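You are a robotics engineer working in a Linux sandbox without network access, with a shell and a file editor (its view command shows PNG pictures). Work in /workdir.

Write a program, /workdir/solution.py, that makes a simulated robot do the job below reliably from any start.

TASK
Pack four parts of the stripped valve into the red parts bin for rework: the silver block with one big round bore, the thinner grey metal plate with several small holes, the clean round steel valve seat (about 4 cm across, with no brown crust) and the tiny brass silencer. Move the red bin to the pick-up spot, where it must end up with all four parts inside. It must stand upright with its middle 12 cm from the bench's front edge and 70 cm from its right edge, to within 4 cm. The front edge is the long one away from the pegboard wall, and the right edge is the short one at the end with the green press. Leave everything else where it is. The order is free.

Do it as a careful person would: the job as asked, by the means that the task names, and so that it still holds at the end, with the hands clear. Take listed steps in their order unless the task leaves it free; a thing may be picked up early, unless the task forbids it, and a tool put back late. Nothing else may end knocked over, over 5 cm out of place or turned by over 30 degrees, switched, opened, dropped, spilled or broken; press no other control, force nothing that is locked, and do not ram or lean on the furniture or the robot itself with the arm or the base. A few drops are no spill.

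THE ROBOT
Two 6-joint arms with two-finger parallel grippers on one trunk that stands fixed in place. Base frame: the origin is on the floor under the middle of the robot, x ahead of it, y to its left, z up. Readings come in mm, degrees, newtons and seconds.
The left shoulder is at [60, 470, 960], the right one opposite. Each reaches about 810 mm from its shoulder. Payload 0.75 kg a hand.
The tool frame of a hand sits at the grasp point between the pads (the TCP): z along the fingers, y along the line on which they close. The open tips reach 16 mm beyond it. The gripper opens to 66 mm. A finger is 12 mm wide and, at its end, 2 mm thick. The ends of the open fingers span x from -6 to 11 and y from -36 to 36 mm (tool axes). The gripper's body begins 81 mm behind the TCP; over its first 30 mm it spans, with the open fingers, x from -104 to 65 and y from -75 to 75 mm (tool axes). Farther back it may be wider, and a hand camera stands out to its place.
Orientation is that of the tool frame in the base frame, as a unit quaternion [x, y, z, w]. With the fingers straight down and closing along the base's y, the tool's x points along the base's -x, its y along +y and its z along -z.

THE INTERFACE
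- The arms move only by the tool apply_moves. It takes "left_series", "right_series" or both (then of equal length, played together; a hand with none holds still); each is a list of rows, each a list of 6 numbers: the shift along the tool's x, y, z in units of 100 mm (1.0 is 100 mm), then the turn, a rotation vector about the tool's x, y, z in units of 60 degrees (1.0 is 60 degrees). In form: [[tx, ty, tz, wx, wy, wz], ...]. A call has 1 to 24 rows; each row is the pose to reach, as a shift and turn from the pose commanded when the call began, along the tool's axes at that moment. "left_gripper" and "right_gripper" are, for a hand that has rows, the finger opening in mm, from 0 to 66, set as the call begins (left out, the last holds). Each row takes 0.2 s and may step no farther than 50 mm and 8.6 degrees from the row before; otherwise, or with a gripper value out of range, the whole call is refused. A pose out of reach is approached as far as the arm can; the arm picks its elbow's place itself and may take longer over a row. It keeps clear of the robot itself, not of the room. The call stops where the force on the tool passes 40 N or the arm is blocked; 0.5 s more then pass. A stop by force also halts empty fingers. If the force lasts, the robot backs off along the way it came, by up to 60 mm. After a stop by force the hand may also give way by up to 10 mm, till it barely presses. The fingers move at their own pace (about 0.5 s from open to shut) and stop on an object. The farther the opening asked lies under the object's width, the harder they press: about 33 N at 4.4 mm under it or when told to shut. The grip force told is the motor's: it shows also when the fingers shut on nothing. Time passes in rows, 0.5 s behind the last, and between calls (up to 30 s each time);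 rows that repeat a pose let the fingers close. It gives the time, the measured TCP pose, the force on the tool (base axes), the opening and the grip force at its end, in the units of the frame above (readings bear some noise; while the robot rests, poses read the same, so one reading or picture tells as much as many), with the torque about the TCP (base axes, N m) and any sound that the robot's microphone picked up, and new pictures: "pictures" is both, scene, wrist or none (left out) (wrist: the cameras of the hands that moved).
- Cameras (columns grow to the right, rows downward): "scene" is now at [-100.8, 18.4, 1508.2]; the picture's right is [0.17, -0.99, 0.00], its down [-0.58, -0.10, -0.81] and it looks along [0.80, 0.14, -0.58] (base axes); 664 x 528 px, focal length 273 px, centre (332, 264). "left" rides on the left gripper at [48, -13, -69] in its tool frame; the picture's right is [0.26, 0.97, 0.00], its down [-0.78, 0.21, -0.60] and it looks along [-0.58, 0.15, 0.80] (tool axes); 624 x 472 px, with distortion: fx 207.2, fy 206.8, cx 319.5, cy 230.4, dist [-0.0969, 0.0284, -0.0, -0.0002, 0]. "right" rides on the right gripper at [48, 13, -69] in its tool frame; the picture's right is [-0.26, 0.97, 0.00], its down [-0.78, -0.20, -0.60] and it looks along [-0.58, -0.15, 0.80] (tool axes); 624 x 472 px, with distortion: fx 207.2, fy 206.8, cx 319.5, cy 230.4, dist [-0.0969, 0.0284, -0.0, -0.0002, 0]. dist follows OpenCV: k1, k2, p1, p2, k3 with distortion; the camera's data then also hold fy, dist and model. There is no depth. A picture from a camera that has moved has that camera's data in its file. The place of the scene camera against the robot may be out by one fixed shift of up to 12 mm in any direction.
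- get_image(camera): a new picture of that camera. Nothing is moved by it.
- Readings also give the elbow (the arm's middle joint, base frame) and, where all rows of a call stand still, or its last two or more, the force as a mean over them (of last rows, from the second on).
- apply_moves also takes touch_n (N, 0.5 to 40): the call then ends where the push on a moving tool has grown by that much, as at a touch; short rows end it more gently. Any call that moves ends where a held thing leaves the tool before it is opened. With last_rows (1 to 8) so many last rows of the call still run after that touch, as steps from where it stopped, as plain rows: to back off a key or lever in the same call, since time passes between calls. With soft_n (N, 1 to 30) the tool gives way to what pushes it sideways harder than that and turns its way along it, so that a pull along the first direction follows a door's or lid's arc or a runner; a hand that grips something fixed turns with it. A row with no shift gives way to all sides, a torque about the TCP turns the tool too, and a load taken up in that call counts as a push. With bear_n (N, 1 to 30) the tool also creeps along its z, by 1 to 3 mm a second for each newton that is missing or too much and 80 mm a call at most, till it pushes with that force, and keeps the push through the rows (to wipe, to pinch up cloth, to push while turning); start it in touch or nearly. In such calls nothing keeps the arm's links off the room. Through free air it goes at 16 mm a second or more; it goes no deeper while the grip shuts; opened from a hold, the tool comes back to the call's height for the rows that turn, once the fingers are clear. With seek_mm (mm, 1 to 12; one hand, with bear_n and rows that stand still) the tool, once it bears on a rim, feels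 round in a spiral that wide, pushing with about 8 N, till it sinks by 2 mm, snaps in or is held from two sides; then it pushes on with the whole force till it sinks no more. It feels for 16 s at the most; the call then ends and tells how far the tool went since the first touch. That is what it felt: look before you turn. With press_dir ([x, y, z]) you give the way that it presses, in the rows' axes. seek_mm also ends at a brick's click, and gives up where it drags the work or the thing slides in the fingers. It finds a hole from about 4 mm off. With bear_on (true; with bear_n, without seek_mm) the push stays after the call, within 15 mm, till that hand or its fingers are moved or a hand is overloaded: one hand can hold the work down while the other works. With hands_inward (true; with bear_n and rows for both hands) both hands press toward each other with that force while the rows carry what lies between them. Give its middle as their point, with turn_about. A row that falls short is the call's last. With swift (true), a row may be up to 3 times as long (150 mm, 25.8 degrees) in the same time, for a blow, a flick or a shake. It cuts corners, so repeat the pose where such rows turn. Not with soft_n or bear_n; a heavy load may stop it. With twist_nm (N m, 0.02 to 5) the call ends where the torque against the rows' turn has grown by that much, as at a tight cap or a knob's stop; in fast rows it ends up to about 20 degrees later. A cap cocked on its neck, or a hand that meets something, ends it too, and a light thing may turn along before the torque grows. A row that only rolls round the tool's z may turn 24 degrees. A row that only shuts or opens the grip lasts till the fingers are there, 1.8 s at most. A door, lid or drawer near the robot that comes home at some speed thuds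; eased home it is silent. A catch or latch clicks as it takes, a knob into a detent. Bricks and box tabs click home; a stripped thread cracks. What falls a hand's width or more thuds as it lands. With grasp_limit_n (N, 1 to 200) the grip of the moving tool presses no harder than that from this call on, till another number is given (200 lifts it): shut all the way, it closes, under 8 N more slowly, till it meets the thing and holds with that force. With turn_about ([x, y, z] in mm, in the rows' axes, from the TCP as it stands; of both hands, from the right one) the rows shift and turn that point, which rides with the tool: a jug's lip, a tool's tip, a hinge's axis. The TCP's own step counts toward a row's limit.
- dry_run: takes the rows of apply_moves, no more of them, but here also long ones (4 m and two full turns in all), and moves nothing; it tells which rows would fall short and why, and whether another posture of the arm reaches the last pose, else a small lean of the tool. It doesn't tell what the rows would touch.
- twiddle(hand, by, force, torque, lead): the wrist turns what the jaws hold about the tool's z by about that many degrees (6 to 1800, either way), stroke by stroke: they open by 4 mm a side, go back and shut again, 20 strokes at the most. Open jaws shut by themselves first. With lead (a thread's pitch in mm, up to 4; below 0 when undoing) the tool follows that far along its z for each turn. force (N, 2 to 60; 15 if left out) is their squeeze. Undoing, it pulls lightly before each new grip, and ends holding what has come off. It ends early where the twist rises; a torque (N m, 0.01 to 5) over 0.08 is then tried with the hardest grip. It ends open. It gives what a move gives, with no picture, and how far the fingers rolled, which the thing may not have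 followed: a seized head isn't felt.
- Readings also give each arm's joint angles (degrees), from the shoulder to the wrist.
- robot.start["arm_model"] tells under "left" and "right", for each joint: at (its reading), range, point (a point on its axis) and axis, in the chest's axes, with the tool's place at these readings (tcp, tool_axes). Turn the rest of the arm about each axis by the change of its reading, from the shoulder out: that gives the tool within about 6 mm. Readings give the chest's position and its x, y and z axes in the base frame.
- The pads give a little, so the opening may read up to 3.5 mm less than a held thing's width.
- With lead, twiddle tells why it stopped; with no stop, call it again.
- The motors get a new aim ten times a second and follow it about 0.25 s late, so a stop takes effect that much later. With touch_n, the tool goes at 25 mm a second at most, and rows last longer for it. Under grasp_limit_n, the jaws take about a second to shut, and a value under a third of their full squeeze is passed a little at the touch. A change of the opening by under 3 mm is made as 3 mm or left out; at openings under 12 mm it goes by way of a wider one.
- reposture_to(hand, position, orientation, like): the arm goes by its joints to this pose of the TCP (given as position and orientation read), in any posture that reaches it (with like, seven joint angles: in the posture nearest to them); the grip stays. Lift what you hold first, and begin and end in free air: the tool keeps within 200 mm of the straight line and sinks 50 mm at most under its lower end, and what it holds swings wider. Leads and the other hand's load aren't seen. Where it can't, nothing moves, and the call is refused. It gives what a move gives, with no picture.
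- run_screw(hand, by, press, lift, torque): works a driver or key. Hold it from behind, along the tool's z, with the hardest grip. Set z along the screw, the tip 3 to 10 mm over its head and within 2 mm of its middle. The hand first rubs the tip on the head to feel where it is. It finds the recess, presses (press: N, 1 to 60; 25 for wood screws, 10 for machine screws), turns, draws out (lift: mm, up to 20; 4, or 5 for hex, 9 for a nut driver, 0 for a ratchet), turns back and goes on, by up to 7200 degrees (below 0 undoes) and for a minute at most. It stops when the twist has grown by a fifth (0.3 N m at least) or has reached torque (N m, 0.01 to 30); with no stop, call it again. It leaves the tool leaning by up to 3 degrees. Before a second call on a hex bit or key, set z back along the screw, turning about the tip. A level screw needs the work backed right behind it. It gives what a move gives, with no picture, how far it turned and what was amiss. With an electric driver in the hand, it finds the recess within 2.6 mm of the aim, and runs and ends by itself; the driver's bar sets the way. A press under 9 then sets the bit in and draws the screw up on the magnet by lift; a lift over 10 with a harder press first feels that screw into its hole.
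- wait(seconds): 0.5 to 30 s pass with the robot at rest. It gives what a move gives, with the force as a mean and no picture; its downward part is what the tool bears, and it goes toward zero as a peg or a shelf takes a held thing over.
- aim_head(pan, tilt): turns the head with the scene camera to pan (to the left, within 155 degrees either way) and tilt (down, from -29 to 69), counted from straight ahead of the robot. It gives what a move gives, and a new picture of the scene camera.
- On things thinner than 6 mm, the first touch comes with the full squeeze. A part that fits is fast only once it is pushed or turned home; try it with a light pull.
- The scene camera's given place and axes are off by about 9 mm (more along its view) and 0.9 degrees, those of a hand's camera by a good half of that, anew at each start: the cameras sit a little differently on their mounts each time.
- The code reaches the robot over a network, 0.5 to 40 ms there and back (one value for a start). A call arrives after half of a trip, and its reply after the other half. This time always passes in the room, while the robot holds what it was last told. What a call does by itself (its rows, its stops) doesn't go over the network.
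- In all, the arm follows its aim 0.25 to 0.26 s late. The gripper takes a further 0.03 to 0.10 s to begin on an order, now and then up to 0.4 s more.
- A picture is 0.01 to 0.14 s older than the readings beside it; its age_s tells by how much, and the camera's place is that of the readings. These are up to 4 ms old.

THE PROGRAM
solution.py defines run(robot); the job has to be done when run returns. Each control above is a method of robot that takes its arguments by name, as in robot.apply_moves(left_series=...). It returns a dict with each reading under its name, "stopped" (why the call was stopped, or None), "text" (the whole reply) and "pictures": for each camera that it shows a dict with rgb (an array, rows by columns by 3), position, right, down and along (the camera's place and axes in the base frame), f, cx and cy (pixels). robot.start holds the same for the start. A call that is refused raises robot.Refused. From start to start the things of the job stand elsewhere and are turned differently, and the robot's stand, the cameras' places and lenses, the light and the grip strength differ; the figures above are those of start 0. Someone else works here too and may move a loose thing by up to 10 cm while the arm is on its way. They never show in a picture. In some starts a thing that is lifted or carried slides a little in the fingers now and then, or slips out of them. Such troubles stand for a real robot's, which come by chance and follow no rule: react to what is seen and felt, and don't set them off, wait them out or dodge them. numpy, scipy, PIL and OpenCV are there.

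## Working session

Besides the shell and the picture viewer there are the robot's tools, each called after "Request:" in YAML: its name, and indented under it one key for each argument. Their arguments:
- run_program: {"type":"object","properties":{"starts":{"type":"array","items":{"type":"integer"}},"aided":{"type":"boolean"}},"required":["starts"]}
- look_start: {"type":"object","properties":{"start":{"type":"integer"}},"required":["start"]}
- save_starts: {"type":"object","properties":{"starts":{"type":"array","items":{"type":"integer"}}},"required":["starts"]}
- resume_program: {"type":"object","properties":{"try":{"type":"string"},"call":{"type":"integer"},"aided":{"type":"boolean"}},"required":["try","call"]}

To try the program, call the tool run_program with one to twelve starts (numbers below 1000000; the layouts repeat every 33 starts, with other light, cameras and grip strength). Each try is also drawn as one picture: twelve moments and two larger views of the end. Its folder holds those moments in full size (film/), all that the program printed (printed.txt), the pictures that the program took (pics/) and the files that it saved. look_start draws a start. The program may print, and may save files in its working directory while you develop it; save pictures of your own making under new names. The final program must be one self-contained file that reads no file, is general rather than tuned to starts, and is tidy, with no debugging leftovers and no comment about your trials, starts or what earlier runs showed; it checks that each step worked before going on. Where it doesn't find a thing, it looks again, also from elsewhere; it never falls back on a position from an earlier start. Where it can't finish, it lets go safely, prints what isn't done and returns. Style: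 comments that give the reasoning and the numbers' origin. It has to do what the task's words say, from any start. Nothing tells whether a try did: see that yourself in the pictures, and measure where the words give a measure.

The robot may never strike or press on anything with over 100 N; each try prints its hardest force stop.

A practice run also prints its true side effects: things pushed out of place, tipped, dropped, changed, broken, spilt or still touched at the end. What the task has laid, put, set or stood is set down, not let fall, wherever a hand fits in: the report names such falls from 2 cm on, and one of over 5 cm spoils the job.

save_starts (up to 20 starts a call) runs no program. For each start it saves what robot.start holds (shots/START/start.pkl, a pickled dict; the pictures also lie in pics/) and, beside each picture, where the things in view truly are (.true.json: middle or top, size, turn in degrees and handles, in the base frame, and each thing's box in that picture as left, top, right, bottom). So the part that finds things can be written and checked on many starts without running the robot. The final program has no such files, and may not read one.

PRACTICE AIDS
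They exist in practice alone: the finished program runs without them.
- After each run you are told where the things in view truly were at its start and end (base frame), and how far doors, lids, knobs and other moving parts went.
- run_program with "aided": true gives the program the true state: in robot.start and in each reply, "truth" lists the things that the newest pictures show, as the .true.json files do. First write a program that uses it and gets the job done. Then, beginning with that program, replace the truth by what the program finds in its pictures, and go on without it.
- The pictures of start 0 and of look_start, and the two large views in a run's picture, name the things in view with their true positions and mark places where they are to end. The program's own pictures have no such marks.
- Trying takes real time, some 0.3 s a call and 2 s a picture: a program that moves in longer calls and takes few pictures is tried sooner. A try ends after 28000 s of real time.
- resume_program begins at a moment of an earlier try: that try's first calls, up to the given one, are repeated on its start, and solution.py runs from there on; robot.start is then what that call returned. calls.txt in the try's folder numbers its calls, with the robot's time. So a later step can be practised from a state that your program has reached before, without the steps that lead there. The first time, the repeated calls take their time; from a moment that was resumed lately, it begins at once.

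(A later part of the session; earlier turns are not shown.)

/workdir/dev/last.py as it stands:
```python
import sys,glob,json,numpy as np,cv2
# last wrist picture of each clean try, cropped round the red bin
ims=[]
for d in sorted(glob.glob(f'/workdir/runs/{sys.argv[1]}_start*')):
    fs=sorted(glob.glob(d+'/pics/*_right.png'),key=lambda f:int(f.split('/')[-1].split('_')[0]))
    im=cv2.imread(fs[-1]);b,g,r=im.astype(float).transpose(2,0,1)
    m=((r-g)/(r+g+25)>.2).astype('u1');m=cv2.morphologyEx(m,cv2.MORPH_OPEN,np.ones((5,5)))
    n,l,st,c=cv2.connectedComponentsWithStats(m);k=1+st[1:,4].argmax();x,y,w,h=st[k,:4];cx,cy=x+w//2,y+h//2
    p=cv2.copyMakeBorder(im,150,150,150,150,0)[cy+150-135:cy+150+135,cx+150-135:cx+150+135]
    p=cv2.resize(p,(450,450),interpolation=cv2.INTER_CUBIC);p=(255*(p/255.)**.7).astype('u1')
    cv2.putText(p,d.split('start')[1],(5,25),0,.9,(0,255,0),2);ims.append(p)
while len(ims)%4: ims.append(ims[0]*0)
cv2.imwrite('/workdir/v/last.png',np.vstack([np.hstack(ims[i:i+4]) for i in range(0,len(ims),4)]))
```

Request:
run_program:
  starts: [216,217,218,219,220,221,222,223,224,225,226,227]

```text
start 216: the program ran to its end; ended at 744 s after 598 calls; force stops 0; side effects: none; picture: runs/028_start216/film.png
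truly, at the start (base frame, mm): valve seat middle [553.0, 220.0, 899.0], turned -6.0 degrees; rework bin top [433.0, -1.0, 884.0], turned -105.0 degrees; cylinder block middle [474.0, 163.0, 894.0], turned 176.0 degrees; manifold plate middle [505.0, 346.0, 888.0], turned -131.0 degrees; rework bin middle [433.0, -1.0, 920.0], turned -105.0 degrees; workbench top top [630.0, 100.0, 880.0], turned -90.0 degrees; dust cap middle [605.0, -205.0, 948.0], turned -86.0 degrees; dispensing valve body middle [604.0, -205.0, 916.0], turned -86.0 degrees
truly, at the end (base frame, mm): valve seat middle [468.0, -262.0, 903.0], turned -82.0 degrees; rework bin top [424.0, -250.0, 884.0], turned -104.0 degrees; cylinder block middle [432.0, -235.0, 898.0], turned -16.0 degrees; manifold plate middle [383.0, -241.0, 892.0], turned 165.0 degrees; rework bin middle [424.0, -250.0, 920.0], turned -104.0 degrees; workbench top top [630.0, 100.0, 880.0], turned -90.0 degrees; test record slip middle [375.0, -766.0, 881.0], its own corners [[325.0, -732.0, 880.0], [325.0, -800.0, 880.0], [425.0, -800.0, 880.0], [425.0, -732.0, 880.0]], 100% lying open; test record slip middle [379.0, -838.0, 881.0], its own corners [[329.0, -804.0, 880.0], [329.0, -872.0, 880.0], [429.0, -872.0, 880.0], [429.0, -804.0, 880.0]], 100% lying open; blue rag middle [429.0, -593.0, 881.0], its own corners [[291.0, -476.0, 881.0], [307.0, -714.0, 881.0], [550.0, -702.0, 881.0], [535.0, -464.0, 882.0]], 100% lying open; test record slip middle [375.0, -910.0, 881.0], its own corners [[325.0, -876.0, 880.0], [325.0, -944.0, 881.0], [425.0, -944.0, 880.0], [425.0, -876.0, 880.0]], 100% lying open; ink pad middle [485.0, -795.0, 886.0], turned -88.0 degrees; rubber stamp middle [490.0, -895.0, 918.0], turned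 -90.0 degrees
truly, parts that move: vice screw bar turns from 0 (shut) to 200 (open) degrees: 0 at the start, 0 to 0 on the way, 0 at the end; vice jaw slides from 0 (shut) to 80 (open) mm: 0 at the start, 0 to 0 on the way, 0 at the end; coil tester switch turns from -25 (shut) to 25 (open) degrees: -25 at the start, -25 to -25 on the way, -25 at the end; gland nut turns from 0 (shut) to 360 (open) degrees: 0 at the start, 0 to 0 on the way, 0 at the end; measure button slides from 0 (shut) to 3 (open) mm: -0 at the start, -0 to -0 on the way, -0 at the end; gauge lifting lever turns from 0 (shut) to 48 (open) degrees: -0 at the start, -0 to -0 on the way, -0 at the end; clamp pad slides from 0 (shut) to 3 (open) mm: -0 at the start, -0 to -0 on the way, -0 at the end; clamp bar turns from -3 (shut) to 90 (open) degrees: 82 at the start, 82 to 82 on the way, 82 at the end
Trouble: stopped in row 1 (right hand): the held thing left the tool; the commanded pose is now the measured one
Trouble: stopped in row 7 (right hand): the held thing left the tool; the commanded pose is now the measured one
Done: the full bin is at the pick-up spot.

start 217: the program ran to its end; ended at 589 s after 470 calls; force stops 0; side effects: none; picture: runs/028_start217/film.png
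truly, at the start (base frame, mm): valve seat middle [495.0, -5.0, 899.0], turned -162.0 degrees; rework bin top [354.0, -30.0, 884.0], turned 87.0 degrees; brass silencer middle [466.0, -318.0, 886.0], turned -81.0 degrees; cylinder block middle [446.0, 133.0, 894.0], turned 74.0 degrees; manifold plate middle [423.0, 249.0, 888.0], turned 94.0 degrees; rework bin middle [354.0, -30.0, 920.0], turned 87.0 degrees; workbench top top [580.0, 50.0, 880.0], turned -90.0 degrees; dust cap middle [555.0, -255.0, 948.0], turned -86.0 degrees; dispensing valve body middle [554.0, -255.0, 916.0], turned -86.0 degrees; gland nut middle [603.0, 164.0, 891.0], turned to 0.0 degrees (shut 0.0, open 360.0); coil connector middle [609.0, 187.0, 891.0], turned -88.0 degrees
truly, at the end (base frame, mm): valve seat middle [328.0, -291.0, 903.0], turned -67.0 degrees; rework bin top [372.0, -299.0, 884.0], turned 84.0 degrees; cylinder block middle [366.0, -313.0, 898.0], turned 173.0 degrees; manifold plate middle [415.0, -303.0, 892.0], turned -4.0 degrees; rework bin middle [372.0, -299.0, 920.0], turned 84.0 degrees; workbench top top [580.0, 50.0, 880.0], turned -90.0 degrees; blue rag middle [379.0, -643.0, 881.0], its own corners [[241.0, -526.0, 881.0], [257.0, -764.0, 881.0], [500.0, -752.0, 881.0], [485.0, -515.0, 882.0]], 100% lying open; test record slip middle [325.0, -816.0, 881.0], its own corners [[275.0, -782.0, 880.0], [275.0, -850.0, 880.0], [375.0, -850.0, 880.0], [375.0, -782.0, 880.0]], 100% lying open; test record slip middle [329.0, -888.0, 881.0], its own corners [[279.0, -854.0, 880.0], [279.0, -922.0, 880.0], [379.0, -922.0, 880.0], [379.0, -854.0, 880.0]], 100% lying open; ink pad middle [435.0, -845.0, 886.0], turned -88.0 degrees; test record slip middle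 [325.0, -960.0, 881.0], its own corners [[275.0, -926.0, 880.0], [275.0, -994.0, 881.0], [375.0, -994.0, 880.0], [375.0, -926.0, 880.0]], 100% lying open; rubber stamp middle [440.0, -945.0, 918.0], turned -90.0 degrees; stem guide block middle [545.0, -780.0, 895.0], turned -82.0 degrees; cross screwdriver middle [555.0, -620.0, 895.0], turned 86.0 degrees; bronze bush middle [540.0, -865.0, 912.0], slid to 0.0 (shut 0.0, open 10.0)
truly, parts that move: gland nut turns from 0 (shut) to 360 (open) degrees: 0 at the start, 0 to 0 on the way, 0 at the end; vice jaw slides from 0 (shut) to 80 (open) mm: 0 at the start, 0 to 0 on the way, 0 at the end; parts scale tare button slides from 0 (shut) to 2 (open) mm: -0 at the start, -0 to -0 on the way, -0 at the end; measure button slides from 0 (shut) to 3 (open) mm: -0 at the start, -0 to -0 on the way, -0 at the end; coil tester switch turns from -25 (shut) to 25 (open) degrees: -25 at the start, -25 to -25 on the way, -25 at the end; clamp pad slides from 0 (shut) to 3 (open) mm: -0 at the start, -0 to -0 on the way, -0 at the end; clamp bar turns from -3 (shut) to 90 (open) degrees: 82 at the start, 82 to 82 on the way, 82 at the end; toggle clamp turns from 0 (shut) to 95 (open) degrees: 95 at the start, 95 to 95 on the way, 95 at the end
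Trouble: the bin is no longer under the hand
Done: the full bin is at the pick-up spot.

start 218: the program ran to its end; ended at 557 s after 445 calls; force stops 0; side effects: none; picture: runs/028_start218/film.png
truly, at the start (base frame, mm): valve seat middle [453.0, 154.0, 899.0], turned -162.0 degrees; rework bin top [377.0, -177.0, 884.0], turned -58.0 degrees; cylinder block middle [389.0, 81.0, 894.0], turned 33.0 degrees; manifold plate middle [445.0, 226.0, 888.0], turned 10.0 degrees; rework bin middle [377.0, -177.0, 920.0], turned -58.0 degrees; workbench top top [580.0, 50.0, 880.0], turned -90.0 degrees; coil tester switch middle [528.0, 425.0, 892.0], turned to -25.0 degrees (shut -25.0, open 25.0); solenoid coil middle [540.0, 525.0, 895.0], turned -80.0 degrees; dust cap middle [555.0, -255.0, 948.0], turned -86.0 degrees; parts scale tare button middle [529.0, 655.0, 899.0], slid to -0.0 (shut 0.0, open 2.0); coil tester middle [585.0, 394.0, 902.0], turned -90.0 degrees; dispensing valve body middle [554.0, -255.0, 916.0], turned -86.0 degrees; solenoid coil middle [595.0, 530.0, 895.0], turned -98.0 degrees; solenoid coil middle [650.0, 520.0, 895.0], turned -86.0 degrees; grease brush middle [600.0, 285.0, 883.0], turned 2.0 degrees
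truly, at the end (base frame, mm): valve seat middle [401.0, -271.0, 903.0], turned 153.0 degrees; cylinder block middle [357.0, -276.0, 898.0], turned -147.0 degrees; manifold plate middle [327.0, -317.0, 892.0], turned -147.0 degrees; rework bin middle [363.0, -296.0, 920.0], turned -57.0 degrees; workbench top top [580.0, 50.0, 880.0], turned -90.0 degrees; test record slip middle [325.0, -816.0, 881.0], its own corners [[275.0, -782.0, 880.0], [275.0, -850.0, 880.0], [375.0, -850.0, 880.0], [375.0, -782.0, 880.0]], 100% lying open; blue rag middle [379.0, -643.0, 881.0], its own corners [[241.0, -526.0, 881.0], [257.0, -764.0, 881.0], [500.0, -752.0, 881.0], [485.0, -514.0, 882.0]], 100% lying open; test record slip middle [329.0, -888.0, 881.0], its own corners [[279.0, -854.0, 880.0], [279.0, -922.0, 880.0], [379.0, -922.0, 880.0], [379.0, -854.0, 880.0]], 100% lying open; ink pad middle [435.0, -845.0, 886.0], turned -88.0 degrees; test record slip middle [325.0, -960.0, 881.0], its own corners [[275.0, -926.0, 880.0], [275.0, -994.0, 881.0], [375.0, -994.0, 880.0], [375.0, -926.0, 880.0]], 100% lying open; parts scale tare button middle [529.0, 655.0, 899.0], slid to -0.0 (shut 0.0, open 2.0); rubber stamp middle [440.0, -945.0, 918.0], turned -90.0 degrees; stem guide block middle [545.0, -780.0, 895.0], turned -82.0 degrees; cross screwdriver middle [555.0, -620.0, 895.0], turned 86.0 degrees
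truly, parts that move: coil tester switch turns from -25 (shut) to 25 (open) degrees: -25 at the start, -25 to -25 on the way, -25 at the end; parts scale tare button slides from 0 (shut) to 2 (open) mm: -0 at the start, -0 to -0 on the way, -0 at the end; vice jaw slides from 0 (shut) to 80 (open) mm: 0 at the start, 0 to 0 on the way, 0 at the end; vice screw bar turns from 0 (shut) to 200 (open) degrees: 0 at the start, 0 to 0 on the way, 0 at the end; gland nut turns from 0 (shut) to 360 (open) degrees: 0 at the start, 0 to 0 on the way, 0 at the end; bronze bush slides from 0 (shut) to 10 (open) mm: 0 at the start, 0 to 0 on the way, 0 at the end; measure button slides from 0 (shut) to 3 (open) mm: -0 at the start, -0 to -0 on the way, -0 at the end; clamp pad slides from 0 (shut) to 3 (open) mm: -0 at the start, -0 to -0 on the way, -0 at the end
Done: the full bin is at the pick-up spot.

start 219: the program ran to its end; ended at 549 s after 435 calls; force stops 0; side effects: none; picture: runs/028_start219/film.png
truly, at the start (base frame, mm): valve seat middle [396.0, 163.0, 899.0], turned 96.0 degrees; rework bin top [378.0, -37.0, 884.0], turned -4.0 degrees; brass silencer middle [399.0, -238.0, 886.0], turned 4.0 degrees; cylinder block middle [319.0, 189.0, 894.0], turned -90.0 degrees; manifold plate middle [458.0, 147.0, 888.0], turned 172.0 degrees; rework bin middle [378.0, -37.0, 920.0], turned -4.0 degrees; workbench top top [530.0, 100.0, 880.0], turned -90.0 degrees; dust cap middle [505.0, -205.0, 948.0], turned -86.0 degrees; dispensing valve body middle [504.0, -205.0, 916.0], turned -86.0 degrees; gland nut middle [553.0, 214.0, 891.0], turned to 0.0 degrees (shut 0.0, open 360.0); coil connector middle [560.0, 237.0, 891.0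], turned -88.0 degrees; dust cap middle [600.0, -210.0, 948.0], turned -97.0 degrees; dispensing valve body middle [599.0, -210.0, 916.0], turned -97.0 degrees; hex key middle [495.0, -370.0, 881.0], turned -85.0 degrees; measure button middle [515.0, 405.0, 918.0], slid to -0.0 (shut 0.0, open 3.0); grease brush middle [550.0, 335.0, 883.0], turned 2.0 degrees
truly, at the end (base frame, mm): valve seat middle [323.0, -215.0, 903.0], turned 106.0 degrees; rework bin top [317.0, -258.0, 884.0], turned -5.0 degrees; cylinder block middle [299.0, -252.0, 898.0], turned 85.0 degrees; manifold plate middle [314.0, -300.0, 892.0], turned 87.0 degrees; rework bin middle [317.0, -258.0, 920.0], turned -5.0 degrees; workbench top top [530.0, 100.0, 880.0], turned -90.0 degrees; test record slip middle [275.0, -766.0, 881.0], its own corners [[225.0, -732.0, 880.0], [225.0, -800.0, 880.0], [325.0, -800.0, 880.0], [325.0, -732.0, 880.0]], 100% lying open; blue rag middle [329.0, -593.0, 881.0], its own corners [[191.0, -476.0, 881.0], [207.0, -714.0, 881.0], [450.0, -702.0, 881.0], [435.0, -464.0, 882.0]], 100% lying open; test record slip middle [279.0, -838.0, 881.0], its own corners [[229.0, -804.0, 880.0], [229.0, -872.0, 880.0], [329.0, -872.0, 880.0], [329.0, -804.0, 880.0]], 100% lying open; ink pad middle [385.0, -795.0, 886.0], turned -88.0 degrees; test record slip middle [275.0, -910.0, 881.0], its own corners [[225.0, -876.0, 880.0], [225.0, -944.0, 881.0], [325.0, -944.0, 880.0], [325.0, -876.0, 880.0]], 100% lying open; rubber stamp middle [390.0, -895.0, 918.0], turned -90.0 degrees; stem guide block middle [495.0, -730.0, 895.0], turned -82.0 degrees; bronze bush middle [490.0, -815.0, 912.0], slid to 0.0 (shut 0.0, open 10.0); solenoid coil middle [490.0, 575.0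, 895.0], turned -80.0 degrees; stem guide block middle [490.0, -815.0, 895.0], turned -96.0 degrees
truly, parts that move: gland nut turns from 0 (shut) to 360 (open) degrees: 0 at the start, 0 to 0 on the way, 0 at the end; measure button slides from 0 (shut) to 3 (open) mm: -0 at the start, -0 to -0 on the way, -0 at the end; vice jaw slides from 0 (shut) to 80 (open) mm: 0 at the start, 0 to 0 on the way, 0 at the end; coil tester switch turns from -25 (shut) to 25 (open) degrees: -25 at the start, -25 to -25 on the way, -25 at the end; bronze bush slides from 0 (shut) to 10 (open) mm: 0 at the start, 0 to 0 on the way, 0 at the end; vice screw bar turns from 0 (shut) to 200 (open) degrees: 0 at the start, 0 to 0 on the way, 0 at the end; clamp pad slides from 0 (shut) to 3 (open) mm: -0 at the start, -0 to -0 on the way, -0 at the end; clamp bar turns from -3 (shut) to 90 (open) degrees: 82 at the start, 82 to 82 on the way, 82 at the end
Done: the full bin is at the pick-up spot.

start 220: the program ran to its end; ended at 516 s after 405 calls; force stops 0; side effects: none; picture: runs/028_start220/film.png
truly, at the start (base frame, mm): valve seat middle [493.0, 76.0, 899.0], turned 106.0 degrees; rework bin top [409.0, -106.0, 884.0], turned -82.0 degrees; cylinder block middle [300.0, 122.0, 894.0], turned 26.0 degrees; manifold plate middle [427.0, 211.0, 888.0], turned 57.0 degrees; rework bin middle [409.0, -106.0, 920.0], turned -82.0 degrees; workbench top top [580.0, 50.0, 880.0], turned -90.0 degrees; dust cap middle [555.0, -255.0, 948.0], turned -86.0 degrees; dispensing valve body middle [554.0, -255.0, 916.0], turned -86.0 degrees; gland nut middle [603.0, 164.0, 891.0], turned to 0.0 degrees (shut 0.0, open 360.0); coil connector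 middle [609.0, 187.0, 891.0], turned -88.0 degrees
truly, at the end (base frame, mm): valve seat middle [407.0, -289.0, 903.0], turned 37.0 degrees; rework bin top [363.0, -292.0, 884.0], turned -82.0 degrees; cylinder block middle [366.0, -276.0, 898.0], turned 8.0 degrees; manifold plate middle [320.0, -299.0, 892.0], turned 11.0 degrees; rework bin middle [363.0, -292.0, 920.0], turned -82.0 degrees; workbench top top [580.0, 50.0, 880.0], turned -90.0 degrees; blue rag middle [379.0, -643.0, 881.0], its own corners [[241.0, -526.0, 881.0], [257.0, -764.0, 881.0], [500.0, -752.0, 881.0], [485.0, -515.0, 882.0]], 100% lying open; test record slip middle [325.0, -816.0, 881.0], its own corners [[275.0, -782.0, 880.0], [275.0, -850.0, 880.0], [375.0, -850.0, 880.0], [375.0, -782.0, 880.0]], 100% lying open; test record slip middle [329.0, -888.0, 881.0], its own corners [[279.0, -854.0, 880.0], [279.0, -922.0, 880.0], [379.0, -922.0, 880.0], [379.0, -854.0, 880.0]], 100% lying open; ink pad middle [435.0, -845.0, 886.0], turned -88.0 degrees; test record slip middle [325.0, -960.0, 881.0], its own corners [[275.0, -926.0, 880.0], [275.0, -994.0, 881.0], [375.0, -994.0, 880.0], [375.0, -926.0, 880.0]], 100% lying open; parts scale tare button middle [529.0, 655.0, 899.0], slid to -0.0 (shut 0.0, open 2.0); rubber stamp middle [440.0, -945.0, 918.0], turned -90.0 degrees; stem guide block middle [545.0, -780.0, 895.0], turned -82.0 degrees; cross screwdriver middle [555.0, -620.0, 895.0], turned 86.0 degrees; solenoid coil middle [540.0, 525.0, 895.0], turned -80.0 degrees
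truly, parts that move: gland nut turns from 0 (shut) to 360 (open) degrees: 0 at the start, 0 to 0 on the way, 0 at the end; vice jaw slides from 0 (shut) to 80 (open) mm: 0 at the start, 0 to 0 on the way, 0 at the end; vice screw bar turns from 0 (shut) to 200 (open) degrees: 0 at the start, 0 to 0 on the way, 0 at the end; bronze bush slides from 0 (shut) to 10 (open) mm: 0 at the start, 0 to 0 on the way, 0 at the end; parts scale tare button slides from 0 (shut) to 2 (open) mm: -0 at the start, -0 to -0 on the way, -0 at the end; coil tester switch turns from -25 (shut) to 25 (open) degrees: -25 at the start, -25 to -25 on the way, -25 at the end; measure button slides from 0 (shut) to 3 (open) mm: -0 at the start, -0 to -0 on the way, -0 at the end; clamp pad slides from 0 (shut) to 3 (open) mm: -0 at the start, -0 to -0 on the way, -0 at the end
Done: the full bin is at the pick-up spot.

start 221: the program ran to its end; ended at 530 s after 440 calls; force stops 0; side effects: none; picture: runs/028_start221/film.png
truly, at the start (base frame, mm): valve seat middle [425.0, -12.0, 899.0], turned 85.0 degrees; rework bin top [307.0, -186.0, 884.0], turned -5.0 degrees; cylinder block middle [393.0, 178.0, 894.0], turned -145.0 degrees; manifold plate middle [303.0, 193.0, 888.0], turned -45.0 degrees; rework bin middle [307.0, -186.0, 920.0], turned -5.0 degrees; workbench top top [580.0, 0.0, 880.0], turned -90.0 degrees; dust cap middle [555.0, -305.0, 948.0], turned -86.0 degrees; solenoid coil middle [540.0, 475.0, 895.0], turned -80.0 degrees; coil tester switch middle [528.0, 375.0, 892.0], turned to -25.0 degrees (shut -25.0, open 25.0); parts scale tare button middle [529.0, 605.0, 899.0], slid to -0.0 (shut 0.0, open 2.0); dispensing valve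 body middle [554.0, -305.0, 916.0], turned -86.0 degrees; solenoid coil middle [595.0, 480.0, 895.0], turned -98.0 degrees; coil tester middle [585.0, 344.0, 902.0], turned -90.0 degrees; dust cap middle [650.0, -310.0, 948.0], turned -97.0 degrees; solenoid coil middle [650.0, 470.0, 895.0], turned -86.0 degrees; vice jaw middle [260.0, 860.0, 950.0], slid to 0.0 (shut 0.0, open 80.0)
truly, at the end (base frame, mm): valve seat middle [376.0, -294.0, 903.0], turned 118.0 degrees; cylinder block middle [352.0, -330.0, 898.0], turned 87.0 degrees; manifold plate middle [371.0, -378.0, 892.0], turned 90.0 degrees; rework bin middle [369.0, -341.0, 920.0], turned -2.0 degrees; workbench top top [580.0, 0.0, 880.0], turned -90.0 degrees; blue rag middle [379.0, -693.0, 881.0], its own corners [[241.0, -576.0, 881.0], [257.0, -814.0, 881.0], [500.0, -802.0, 881.0], [484.0, -565.0, 882.0]], 100% lying open; test record slip middle [325.0, -866.0, 881.0], its own corners [[275.0, -832.0, 880.0], [275.0, -900.0, 880.0], [375.0, -900.0, 880.0], [375.0, -832.0, 880.0]], 100% lying open; test record slip middle [329.0, -938.0, 881.0], its own corners [[279.0, -904.0, 880.0], [279.0, -972.0, 880.0], [379.0, -972.0, 880.0], [379.0, -904.0, 880.0]], 100% lying open; ink pad middle [435.0, -895.0, 886.0], turned -88.0 degrees; test record slip middle [325.0, -1010.0, 881.0], its own corners [[275.0, -976.0, 880.0], [275.0, -1044.0, 881.0], [375.0, -1044.0, 880.0], [375.0, -976.0, 880.0]], 100% lying open; cross screwdriver middle [555.0, -670.0, 895.0], turned 86.0 degrees
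truly, parts that move: coil tester switch turns from -25 (shut) to 25 (open) degrees: -25 at the start, -25 to -25 on the way, -25 at the end; parts scale tare button slides from 0 (shut) to 2 (open) mm: -0 at the start, -0 to -0 on the way, -0 at the end; vice jaw slides from 0 (shut) to 80 (open) mm: 0 at the start, 0 to 0 on the way, 0 at the end; vice screw bar turns from 0 (shut) to 200 (open) degrees: 0 at the start, 0 to 0 on the way, 0 at the end; gland nut turns from 0 (shut) to 360 (open) degrees: 0 at the start, 0 to 0 on the way, 0 at the end; bronze bush slides from 0 (shut) to 10 (open) mm: 0 at the start, 0 to 0 on the way, 0 at the end; measure button slides from 0 (shut) to 3 (open) mm: -0 at the start, -0 to -0 on the way, -0 at the end; clamp pad slides from 0 (shut) to 3 (open) mm: -0 at the start, -0 to -0 on the way, -0 at the end
Done: the full bin is at the pick-up spot.

start 222: the program ran to its end; ended at 590 s after 478 calls; force stops 0; side effects: none; picture: runs/028_start222/film.png
truly, at the start (base frame, mm): valve seat middle [423.0, 186.0, 899.0], turned -41.0 degrees; rework bin top [339.0, -122.0, 884.0], turned -100.0 degrees; cylinder block middle [463.0, 46.0, 894.0], turned -94.0 degrees; manifold plate middle [407.0, 283.0, 888.0], turned 41.0 degrees; rework bin middle [339.0, -122.0, 920.0], turned -100.0 degrees; workbench top top [580.0, 50.0, 880.0], turned -90.0 degrees; dust cap middle [555.0, -255.0, 948.0], turned -86.0 degrees; dispensing valve body middle [554.0, -255.0, 916.0], turned -86.0 degrees; dust cap middle [650.0, -260.0, 948.0], turned -97.0 degrees; gland nut middle [603.0, 164.0, 891.0], turned to 0.0 degrees (shut 0.0, open 360.0); coil connector middle [609.0, 187.0, 891.0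], turned -88.0 degrees; dispensing valve body middle [649.0, -260.0, 916.0], turned -97.0 degrees
truly, at the end (base frame, mm): valve seat middle [410.0, -306.0, 902.0], turned 79.0 degrees; rework bin top [364.0, -293.0, 884.0], turned -101.0 degrees; cylinder block middle [376.0, -280.0, 898.0], turned -12.0 degrees; manifold plate middle [322.0, -286.0, 892.0], turned -12.0 degrees; rework bin middle [364.0, -293.0, 920.0], turned -101.0 degrees; workbench top top [580.0, 50.0, 880.0], turned -90.0 degrees; blue rag middle [379.0, -643.0, 881.0], its own corners [[241.0, -526.0, 881.0], [257.0, -764.0, 881.0], [500.0, -752.0, 881.0], [485.0, -515.0, 882.0]], 100% lying open; test record slip middle [325.0, -816.0, 881.0], its own corners [[275.0, -782.0, 880.0], [275.0, -850.0, 880.0], [375.0, -850.0, 880.0], [375.0, -782.0, 880.0]], 100% lying open; test record slip middle [329.0, -888.0, 881.0], its own corners [[279.0, -854.0, 880.0], [279.0, -922.0, 880.0], [379.0, -922.0, 880.0], [379.0, -854.0, 880.0]], 100% lying open; ink pad middle [435.0, -845.0, 886.0], turned -88.0 degrees; test record slip middle [325.0, -960.0, 881.0], its own corners [[275.0, -926.0, 880.0], [275.0, -994.0, 881.0], [375.0, -994.0, 880.0], [375.0, -926.0, 880.0]], 100% lying open; bronze bush middle [545.0, -780.0, 912.0], slid to 0.0 (shut 0.0, open 10.0); rubber stamp middle [440.0, -945.0, 918.0], turned -90.0 degrees; cross screwdriver middle [555.0, -620.0, 895.0], turned 86.0 degrees; stem guide block middle [545.0, -780.0, 895.0], turned -82.0 degrees; solenoid coil middle [540.0, 525.0, 895.0], turned -80.0 degrees
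truly, parts that move: gland nut turns from 0 (shut) to 360 (open) degrees: 0 at the start, 0 to 0 on the way, 0 at the end; vice jaw slides from 0 (shut) to 80 (open) mm: 0 at the start, 0 to 0 on the way, 0 at the end; vice screw bar turns from 0 (shut) to 200 (open) degrees: 0 at the start, 0 to 0 on the way, 0 at the end; bronze bush slides from 0 (shut) to 10 (open) mm: 0 at the start, 0 to 0 on the way, 0 at the end; coil tester switch turns from -25 (shut) to 25 (open) degrees: -25 at the start, -25 to -25 on the way, -25 at the end; measure button slides from 0 (shut) to 3 (open) mm: -0 at the start, -0 to -0 on the way, -0 at the end; parts scale tare button slides from 0 (shut) to 2 (open) mm: -0 at the start, -0 to -0 on the way, -0 at the end; clamp pad slides from 0 (shut) to 3 (open) mm: -0 at the start, -0 to -0 on the way, -0 at the end
Trouble: stopped in row 6 (right hand): the held thing left the tool; the commanded pose is now the measured one
Trouble: stopped in row 10 (left hand): the held thing left the tool; the commanded pose is now the measured one
Done: the full bin is at the pick-up spot.

start 223: the program ran to its end; ended at 584 s after 465 calls; force stops 0; side effects: none; picture: runs/028_start223/film.png
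truly, at the start (base frame, mm): valve seat middle [508.0, 131.0, 899.0], turned -168.0 degrees; rework bin top [336.0, -100.0, 884.0], turned -38.0 degrees; brass silencer middle [402.0, -291.0, 886.0], turned -148.0 degrees; cylinder block middle [287.0, 131.0, 894.0], turned 71.0 degrees; manifold plate middle [452.0, 237.0, 888.0], turned 3.0 degrees; rework bin middle [336.0, -100.0, 920.0], turned -38.0 degrees; workbench top top [580.0, 100.0, 880.0], turned -90.0 degrees; dust cap middle [555.0, -205.0, 948.0], turned -86.0 degrees; dispensing valve body middle [554.0, -205.0, 916.0], turned -86.0 degrees; gland nut middle [603.0, 214.0, 891.0], turned to 0.0 degrees (shut 0.0, open 360.0); coil connector middle [609.0, 237.0, 891.0], turned -88.0 degrees; dust cap middle [650.0, -210.0, 948.0], turned -97.0 degrees
truly, at the end (base frame, mm): valve seat middle [398.0, -232.0, 903.0], turned 178.0 degrees; cylinder block middle [353.0, -246.0, 898.0], turned -132.0 degrees; manifold plate middle [334.0, -295.0, 892.0], turned -132.0 degrees; rework bin middle [362.0, -266.0, 920.0], turned -42.0 degrees; workbench top top [580.0, 100.0, 880.0], turned -90.0 degrees; test record slip middle [325.0, -766.0, 881.0], its own corners [[275.0, -732.0, 880.0], [275.0, -800.0, 880.0], [375.0, -800.0, 880.0], [375.0, -732.0, 880.0]], 100% lying open; blue rag middle [379.0, -593.0, 881.0], its own corners [[241.0, -476.0, 881.0], [257.0, -714.0, 881.0], [500.0, -702.0, 881.0], [485.0, -464.0, 882.0]], 100% lying open; test record slip middle [329.0, -838.0, 881.0], its own corners [[279.0, -804.0, 880.0], [279.0, -872.0, 880.0], [379.0, -872.0, 880.0], [379.0, -804.0, 880.0]], 100% lying open; ink pad middle [435.0, -795.0, 886.0], turned -88.0 degrees; test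 record slip middle [325.0, -910.0, 881.0], its own corners [[275.0, -876.0, 880.0], [275.0, -944.0, 881.0], [375.0, -944.0, 880.0], [375.0, -876.0, 880.0]], 100% lying open; rubber stamp middle [440.0, -895.0, 918.0], turned -90.0 degrees; stem guide block middle [545.0, -730.0, 895.0], turned -82.0 degrees; solenoid coil middle [540.0, 575.0, 895.0], turned -80.0 degrees; bronze bush middle [540.0, -815.0, 912.0], slid to 0.0 (shut 0.0, open 10.0); cross screwdriver middle [555.0, -570.0, 895.0], turned 86.0 degrees; stem guide block middle [540.0, -815.0, 895.0], turned -96.0 degrees
truly, parts that move: gland nut turns from 0 (shut) to 360 (open) degrees: 0 at the start, 0 to 0 on the way, 0 at the end; vice jaw slides from 0 (shut) to 80 (open) mm: 0 at the start, 0 to 0 on the way, 0 at the end; parts scale tare button slides from 0 (shut) to 2 (open) mm: -0 at the start, -0 to -0 on the way, -0 at the end; bronze bush slides from 0 (shut) to 10 (open) mm: 0 at the start, 0 to 0 on the way, 0 at the end; measure button slides from 0 (shut) to 3 (open) mm: -0 at the start, -0 to -0 on the way, -0 at the end; coil tester switch turns from -25 (shut) to 25 (open) degrees: -25 at the start, -25 to -25 on the way, -25 at the end; clamp pad slides from 0 (shut) to 3 (open) mm: -0 at the start, -0 to -0 on the way, -0 at the end; clamp bar turns from -3 (shut) to 90 (open) degrees: 82 at the start, 82 to 82 on the way, 82 at the end
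Trouble: the seat is no longer under the hand
Done: the full bin is at the pick-up spot.

start 224: the program ran to its end; ended at 557 s after 450 calls; force stops 0; side effects: none; picture: runs/028_start224/film.png
truly, at the start (base frame, mm): valve seat middle [489.0, 140.0, 899.0], turned 105.0 degrees; rework bin top [432.0, -27.0, 884.0], turned 89.0 degrees; brass silencer middle [492.0, -275.0, 886.0], turned 148.0 degrees; cylinder block middle [363.0, 234.0, 894.0], turned -32.0 degrees; manifold plate middle [327.0, 139.0, 888.0], turned -90.0 degrees; rework bin middle [432.0, -27.0, 920.0], turned 89.0 degrees; workbench top top [580.0, 50.0, 880.0], turned -90.0 degrees; dust cap middle [555.0, -255.0, 948.0], turned -86.0 degrees; dispensing valve body middle [554.0, -255.0, 916.0], turned -86.0 degrees; gland nut middle [603.0, 164.0, 891.0], turned to 0.0 degrees (shut 0.0, open 360.0); coil connector middle [609.0, 187.0, 891.0], turned -88.0 degrees
truly, at the end (base frame, mm): valve seat middle [319.0, -281.0, 903.0], turned -154.0 degrees; rework bin top [364.0, -283.0, 884.0], turned 87.0 degrees; cylinder block middle [360.0, -304.0, 898.0], turned -3.0 degrees; manifold plate middle [410.0, -285.0, 892.0], turned -177.0 degrees; rework bin middle [364.0, -283.0, 920.0], turned 87.0 degrees; workbench top top [580.0, 50.0, 880.0], turned -90.0 degrees; test record slip middle [325.0, -816.0, 881.0], its own corners [[275.0, -782.0, 880.0], [275.0, -850.0, 880.0], [375.0, -850.0, 880.0], [375.0, -782.0, 880.0]], 100% lying open; blue rag middle [379.0, -643.0, 881.0], its own corners [[241.0, -526.0, 881.0], [257.0, -764.0, 881.0], [500.0, -752.0, 881.0], [485.0, -515.0, 882.0]], 100% lying open; test record slip middle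 [329.0, -888.0, 881.0], its own corners [[279.0, -854.0, 880.0], [279.0, -922.0, 880.0], [379.0, -922.0, 880.0], [379.0, -854.0, 880.0]], 100% lying open; ink pad middle [435.0, -845.0, 886.0], turned -88.0 degrees; test record slip middle [325.0, -960.0, 881.0], its own corners [[275.0, -926.0, 880.0], [275.0, -994.0, 881.0], [375.0, -994.0, 880.0], [375.0, -926.0, 880.0]], 100% lying open; rubber stamp middle [440.0, -945.0, 918.0], turned -90.0 degrees; stem guide block middle [545.0, -780.0, 895.0], turned -82.0 degrees; cross screwdriver middle [555.0, -620.0, 895.0], turned 86.0 degrees; bronze bush middle [540.0, -865.0, 912.0], slid to 0.0 (shut 0.0, open 10.0)
truly, parts that move: gland nut turns from 0 (shut) to 360 (open) degrees: 0 at the start, 0 to 0 on the way, 0 at the end; vice jaw slides from 0 (shut) to 80 (open) mm: 0 at the start, 0 to 0 on the way, 0 at the end; vice screw bar turns from 0 (shut) to 200 (open) degrees: 0 at the start, 0 to 0 on the way, 0 at the end; parts scale tare button slides from 0 (shut) to 2 (open) mm: -0 at the start, -0 to -0 on the way, -0 at the end; coil tester switch turns from -25 (shut) to 25 (open) degrees: -25 at the start, -25 to -25 on the way, -25 at the end; measure button slides from 0 (shut) to 3 (open) mm: -0 at the start, -0 to -0 on the way, -0 at the end; gauge lifting lever turns from 0 (shut) to 48 (open) degrees: -0 at the start, -0 to -0 on the way, -0 at the end; clamp pad slides from 0 (shut) to 3 (open) mm: -0 at the start, -0 to -0 on the way, -0 at the end
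Done: the full bin is at the pick-up spot.

start 225: the program ran to its end; ended at 616 s after 489 calls; force stops 0; side effects: none; picture: runs/028_start225/film.png
truly, at the start (base frame, mm): valve seat middle [488.0, 226.0, 899.0], turned 122.0 degrees; rework bin top [371.0, 13.0, 884.0], turned 67.0 degrees; brass silencer middle [307.0, -137.0, 886.0], turned -172.0 degrees; cylinder block middle [409.0, 161.0, 894.0], turned 46.0 degrees; manifold plate middle [349.0, 397.0, 888.0], turned 34.0 degrees; rework bin middle [371.0, 13.0, 920.0], turned 67.0 degrees; workbench top top [580.0, 150.0, 880.0], turned -90.0 degrees; dust cap middle [555.0, -155.0, 948.0], turned -86.0 degrees; dispensing valve body middle [554.0, -155.0, 916.0], turned -86.0 degrees; gland nut middle [603.0, 264.0, 891.0], turned to 0.0 degrees (shut 0.0, open 360.0); coil connector middle [610.0, 287.0, 891.0], turned -88.0 degrees; dust cap middle [650.0, -160.0, 948.0], turned -97.0 degrees; grease brush middle [600.0, 385.0, 883.0], turned 2.0 degrees; dispensing valve body middle [649.0, -160.0, 916.0], turned -97.0 degrees; solenoid valve middle [665.0, 283.0, 891.0], turned -88.0 degrees
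truly, at the end (base frame, mm): valve seat middle [316.0, -178.0, 903.0], turned -162.0 degrees; rework bin top [360.0, -190.0, 884.0], turned 78.0 degrees; cylinder block middle [350.0, -205.0, 898.0], turned -10.0 degrees; manifold plate middle [400.0, -192.0, 892.0], turned -11.0 degrees; rework bin middle [360.0, -190.0, 920.0], turned 78.0 degrees; workbench top top [580.0, 150.0, 880.0], turned -90.0 degrees; test record slip middle [325.0, -716.0, 881.0], its own corners [[275.0, -682.0, 880.0], [275.0, -750.0, 880.0], [375.0, -750.0, 880.0], [375.0, -682.0, 880.0]], 100% lying open; test record slip middle [329.0, -788.0, 881.0], its own corners [[279.0, -754.0, 880.0], [279.0, -822.0, 880.0], [379.0, -822.0, 880.0], [379.0, -754.0, 880.0]], 100% lying open; test record slip middle [325.0, -860.0, 881.0], its own corners [[275.0, -826.0, 880.0], [275.0, -894.0, 881.0], [375.0, -894.0, 880.0], [375.0, -826.0, 880.0]], 100% lying open; blue rag middle [379.0, -543.0, 881.0], its own corners [[241.0, -426.0, 881.0], [257.0, -664.0, 881.0], [500.0, -652.0, 881.0], [485.0, -415.0, 882.0]], 100% lying open; ink pad middle [435.0, -745.0, 886.0], turned -88.0 degrees; rubber stamp middle [440.0, -845.0, 918.0], turned -90.0 degrees; bronze bush middle [545.0, -680.0, 912.0], slid to 0.0 (shut 0.0, open 10.0); stem guide block middle [545.0, -680.0, 895.0], turned -82.0 degrees; stem guide block middle [540.0, -765.0, 895.0], turned -96.0 degrees; coil tester switch middle [528.0, 525.0, 892.0], turned to -25.0 degrees (shut -25.0, open 25.0)
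truly, parts that move: gland nut turns from 0 (shut) to 360 (open) degrees: 0 at the start, 0 to 0 on the way, 0 at the end; vice jaw slides from 0 (shut) to 80 (open) mm: 0 at the start, 0 to 0 on the way, 0 at the end; vice screw bar turns from 0 (shut) to 200 (open) degrees: 0 at the start, 0 to 0 on the way, 0 at the end; coil tester switch turns from -25 (shut) to 25 (open) degrees: -25 at the start, -25 to -25 on the way, -25 at the end; parts scale tare button slides from 0 (shut) to 2 (open) mm: -0 at the start, -0 to -0 on the way, -0 at the end; measure button slides from 0 (shut) to 3 (open) mm: -0 at the start, -0 to -0 on the way, -0 at the end; clamp pad slides from 0 (shut) to 3 (open) mm: -0 at the start, -0 to -0 on the way, -0 at the end; clamp bar turns from -3 (shut) to 90 (open) degrees: 82 at the start, 82 to 82 on the way, 82 at the end
Trouble: the bin is no longer under the hand
Trouble: stopped in row 5 (right hand): the held thing left the tool; the commanded pose is now the measured one
Done: the full bin is at the pick-up spot.

start 226: the program ran to its end; ended at 509 s after 409 calls; force stops 0; side effects: none; picture: runs/028_start226/film.png
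truly, at the start (base frame, mm): valve seat middle [464.0, 147.0, 899.0], turned -80.0 degrees; rework bin top [329.0, -111.0, 884.0], turned -30.0 degrees; cylinder block middle [337.0, 185.0, 894.0], turned 58.0 degrees; manifold plate middle [420.0, 361.0, 888.0], turned -39.0 degrees; rework bin middle [329.0, -111.0, 920.0], turned -30.0 degrees; workbench top top [580.0, 100.0, 880.0], turned -90.0 degrees; dust cap middle [555.0, -205.0, 948.0], turned -86.0 degrees; dispensing valve body middle [554.0, -205.0, 916.0], turned -86.0 degrees; gland nut middle [603.0, 214.0, 891.0], turned to 0.0 degrees (shut 0.0, open 360.0); coil connector middle [609.0, 237.0, 891.0], turned -88.0 degrees; grease brush middle [600.0, 335.0, 883.0], turned 2.0 degrees; dust cap middle [650.0, -210.0, 948.0], turned -97.0 degrees; solenoid valve middle [665.0, 233.0, 891.0], turned -88.0 degrees
truly, at the end (base frame, mm): valve seat middle [394.0, -222.0, 903.0], turned -94.0 degrees; cylinder block middle [358.0, -245.0, 898.0], turned -118.0 degrees; manifold plate middle [355.0, -297.0, 892.0], turned 63.0 degrees; rework bin middle [373.0, -259.0, 920.0], turned -27.0 degrees; workbench top top [580.0, 100.0, 880.0], turned -90.0 degrees; test record slip middle [325.0, -766.0, 881.0], its own corners [[275.0, -732.0, 880.0], [275.0, -800.0, 880.0], [375.0, -800.0, 880.0], [375.0, -732.0, 880.0]], 100% lying open; blue rag middle [379.0, -593.0, 881.0], its own corners [[241.0, -476.0, 881.0], [257.0, -714.0, 881.0], [500.0, -702.0, 881.0], [485.0, -464.0, 882.0]], 100% lying open; test record slip middle [329.0, -838.0, 881.0], its own corners [[279.0, -804.0, 880.0], [279.0, -872.0, 880.0], [379.0, -872.0, 880.0], [379.0, -804.0, 880.0]], 100% lying open; ink pad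 middle [435.0, -795.0, 886.0], turned -88.0 degrees; test record slip middle [325.0, -910.0, 881.0], its own corners [[275.0, -876.0, 880.0], [275.0, -944.0, 881.0], [375.0, -944.0, 880.0], [375.0, -876.0, 880.0]], 100% lying open; rubber stamp middle [440.0, -895.0, 918.0], turned -90.0 degrees; stem guide block middle [545.0, -730.0, 895.0], turned -82.0 degrees; solenoid coil middle [540.0, 575.0, 895.0], turned -80.0 degrees; stem guide block middle [540.0, -815.0, 895.0], turned -96.0 degrees; cross screwdriver middle [555.0, -570.0, 895.0], turned 86.0 degrees
truly, parts that move: gland nut turns from 0 (shut) to 360 (open) degrees: 0 at the start, 0 to 0 on the way, 0 at the end; vice jaw slides from 0 (shut) to 80 (open) mm: 0 at the start, 0 to 0 on the way, 0 at the end; vice screw bar turns from 0 (shut) to 200 (open) degrees: 0 at the start, 0 to 0 on the way, 0 at the end; bronze bush slides from 0 (shut) to 10 (open) mm: 0 at the start, 0 to 0 on the way, 0 at the end; coil tester switch turns from -25 (shut) to 25 (open) degrees: -25 at the start, -25 to -25 on the way, -25 at the end; measure button slides from 0 (shut) to 3 (open) mm: -0 at the start, -0 to -0 on the way, -0 at the end; parts scale tare button slides from 0 (shut) to 2 (open) mm: -0 at the start, -0 to -0 on the way, -0 at the end; clamp pad slides from 0 (shut) to 3 (open) mm: -0 at the start, -0 to -0 on the way, -0 at the end
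Done: the full bin is at the pick-up spot.

start 227: the program ran to its end; ended at 577 s after 470 calls; force stops 0; side effects: none; picture: runs/028_start227/film.png
truly, at the start (base frame, mm): valve seat middle [512.0, 81.0, 899.0], turned -58.0 degrees; rework bin top [365.0, -11.0, 884.0], turned -20.0 degrees; cylinder block middle [364.0, 150.0, 894.0], turned 52.0 degrees; manifold plate middle [436.0, 238.0, 888.0], turned 151.0 degrees; rework bin middle [365.0, -11.0, 920.0], turned -20.0 degrees; workbench top top [630.0, 100.0, 880.0], turned -90.0 degrees; vice jaw middle [310.0, 960.0, 950.0], slid to 0.0 (shut 0.0, open 80.0); vice screw bar middle [235.0, 960.0, 926.0], turned to 0.0 degrees (shut 0.0, open 200.0); dust cap middle [605.0, -205.0, 948.0], turned -86.0 degrees; parts scale tare button middle [579.0, 705.0, 899.0], slid to -0.0 (shut 0.0, open 2.0); solenoid coil middle [590.0, 575.0, 895.0], turned -80.0 degrees; dispensing valve body middle [604.0, -205.0, 916.0], turned -86.0 degrees
truly, at the end (base frame, mm): valve seat middle [433.0, -216.0, 903.0], turned -63.0 degrees; cylinder block middle [393.0, -236.0, 898.0], turned -118.0 degrees; manifold plate middle [391.0, -289.0, 892.0], turned 66.0 degrees; rework bin middle [410.0, -252.0, 920.0], turned -26.0 degrees; workbench top top [630.0, 100.0, 880.0], turned -90.0 degrees; test record slip middle [375.0, -766.0, 881.0], its own corners [[325.0, -732.0, 880.0], [325.0, -800.0, 880.0], [425.0, -800.0, 880.0], [425.0, -732.0, 880.0]], 100% lying open; test record slip middle [379.0, -838.0, 881.0], its own corners [[329.0, -804.0, 880.0], [329.0, -872.0, 880.0], [429.0, -872.0, 880.0], [429.0, -804.0, 880.0]], 100% lying open; blue rag middle [429.0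, -593.0, 881.0], its own corners [[291.0, -476.0, 881.0], [307.0, -714.0, 881.0], [550.0, -702.0, 881.0], [535.0, -464.0, 882.0]], 100% lying open; test record slip middle [375.0, -910.0, 881.0], its own corners [[325.0, -876.0, 880.0], [325.0, -944.0, 881.0], [425.0, -944.0, 880.0], [425.0, -876.0, 880.0]], 100% lying open; ink pad middle [485.0, -795.0, 886.0], turned -88.0 degrees; rubber stamp middle [490.0, -895.0, 918.0], turned -90.0 degrees
truly, parts that move: vice jaw slides from 0 (shut) to 80 (open) mm: 0 at the start, 0 to 0 on the way, 0 at the end; vice screw bar turns from 0 (shut) to 200 (open) degrees: 0 at the start, 0 to 0 on the way, 0 at the end; parts scale tare button slides from 0 (shut) to 2 (open) mm: -0 at the start, -0 to -0 on the way, -0 at the end; coil tester switch turns from -25 (shut) to 25 (open) degrees: -25 at the start, -25 to -25 on the way, -25 at the end; measure button slides from 0 (shut) to 3 (open) mm: -0 at the start, -0 to -0 on the way, -0 at the end; gland nut turns from 0 (shut) to 360 (open) degrees: 0 at the start, 0 to 0 on the way, 0 at the end; clamp pad slides from 0 (shut) to 3 (open) mm: -0 at the start, -0 to -0 on the way, -0 at the end; clamp bar turns from -3 (shut) to 90 (open) degrees: 82 at the start, 82 to 82 on the way, 82 at the end
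Trouble: the block is no longer under the hand
Done: the full bin is at the pick-up spot.
```

```bash
cd /workdir && python dev/last.py 028
```

```text
(no output)
```

View /workdir/v/last.png

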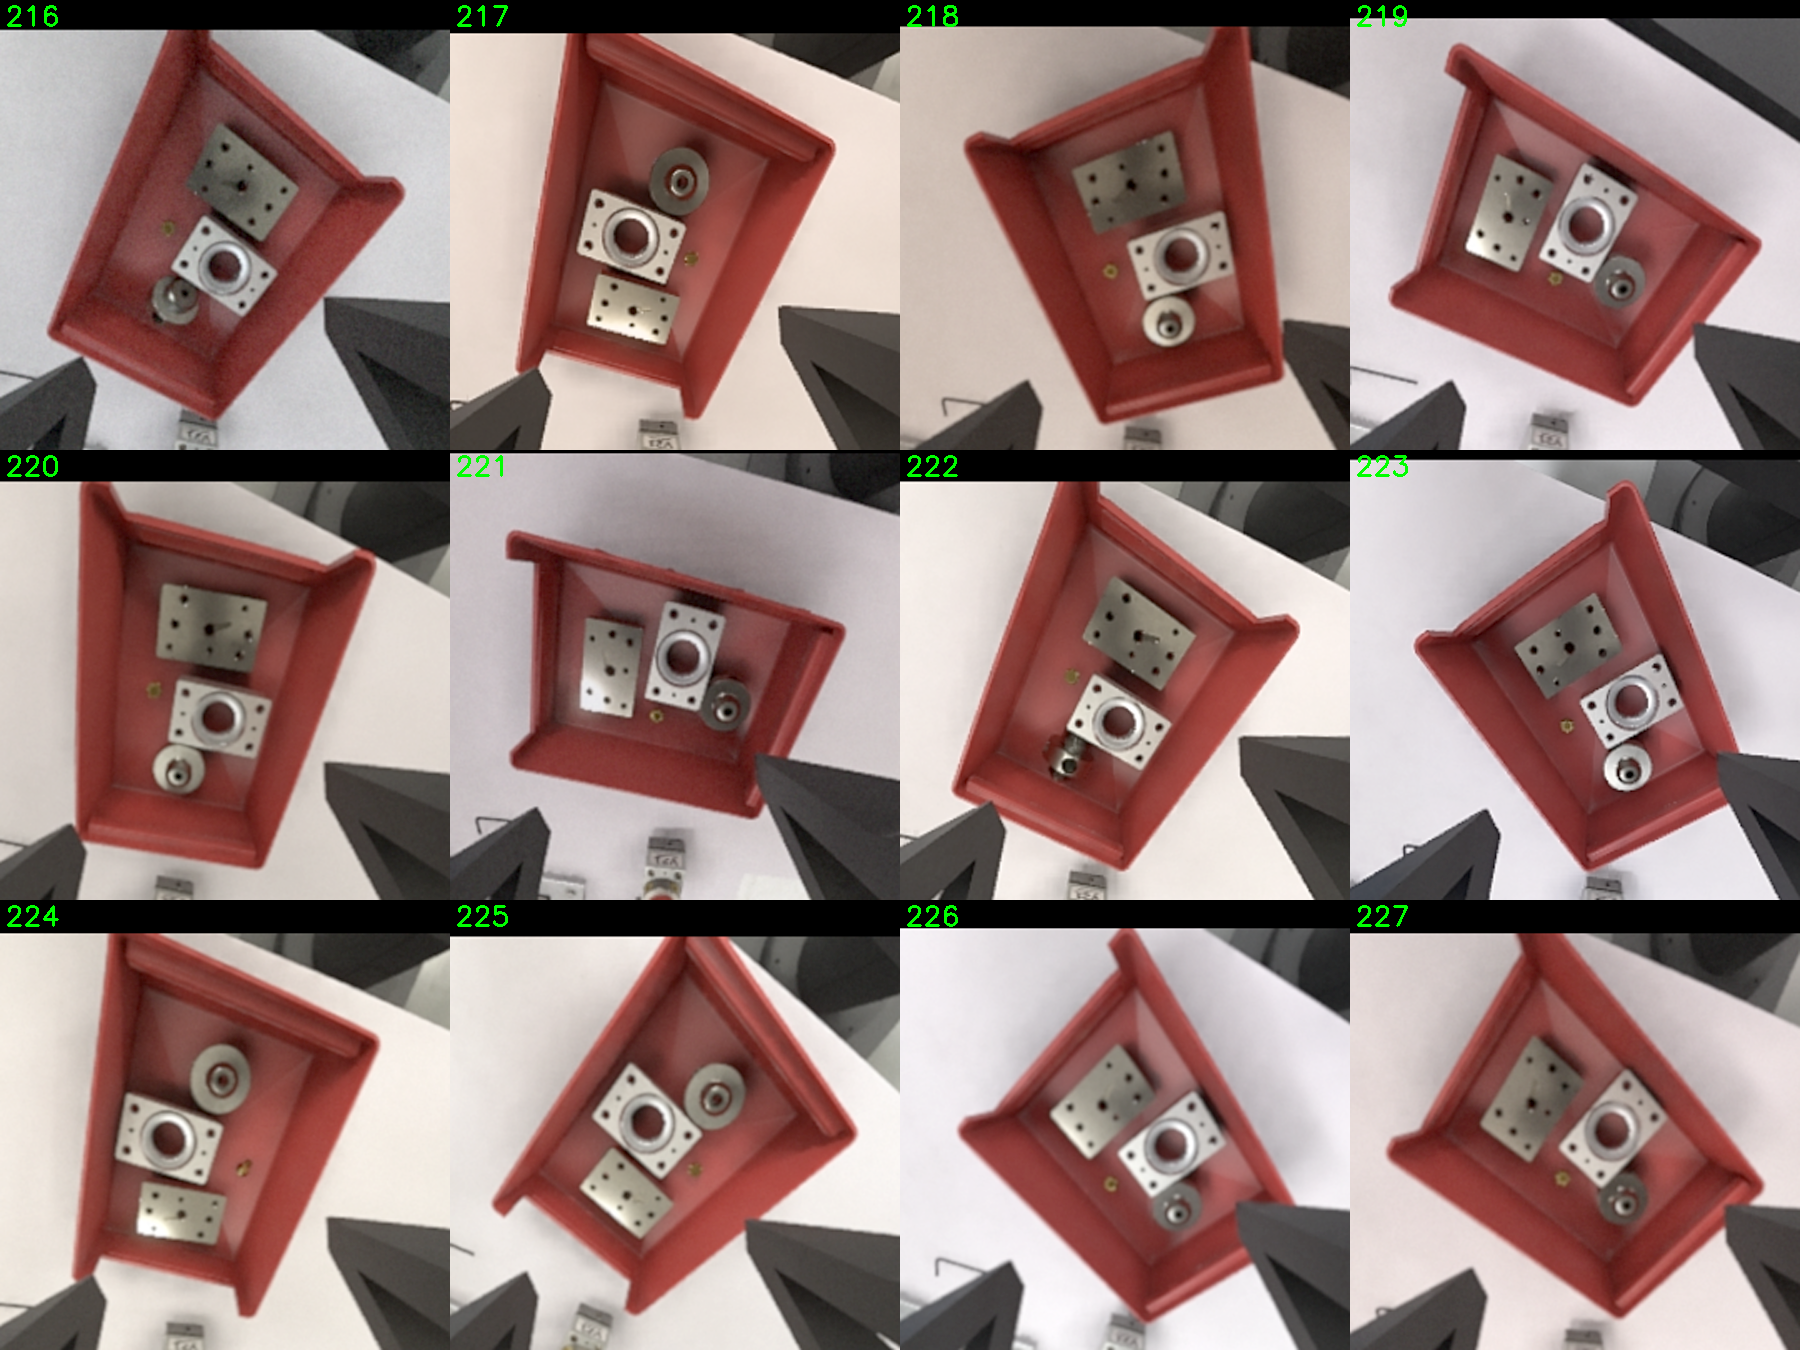

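```bash
cd /workdir; cmp solution.py dev/clean_v2.py && echo same
```

```text
same
```

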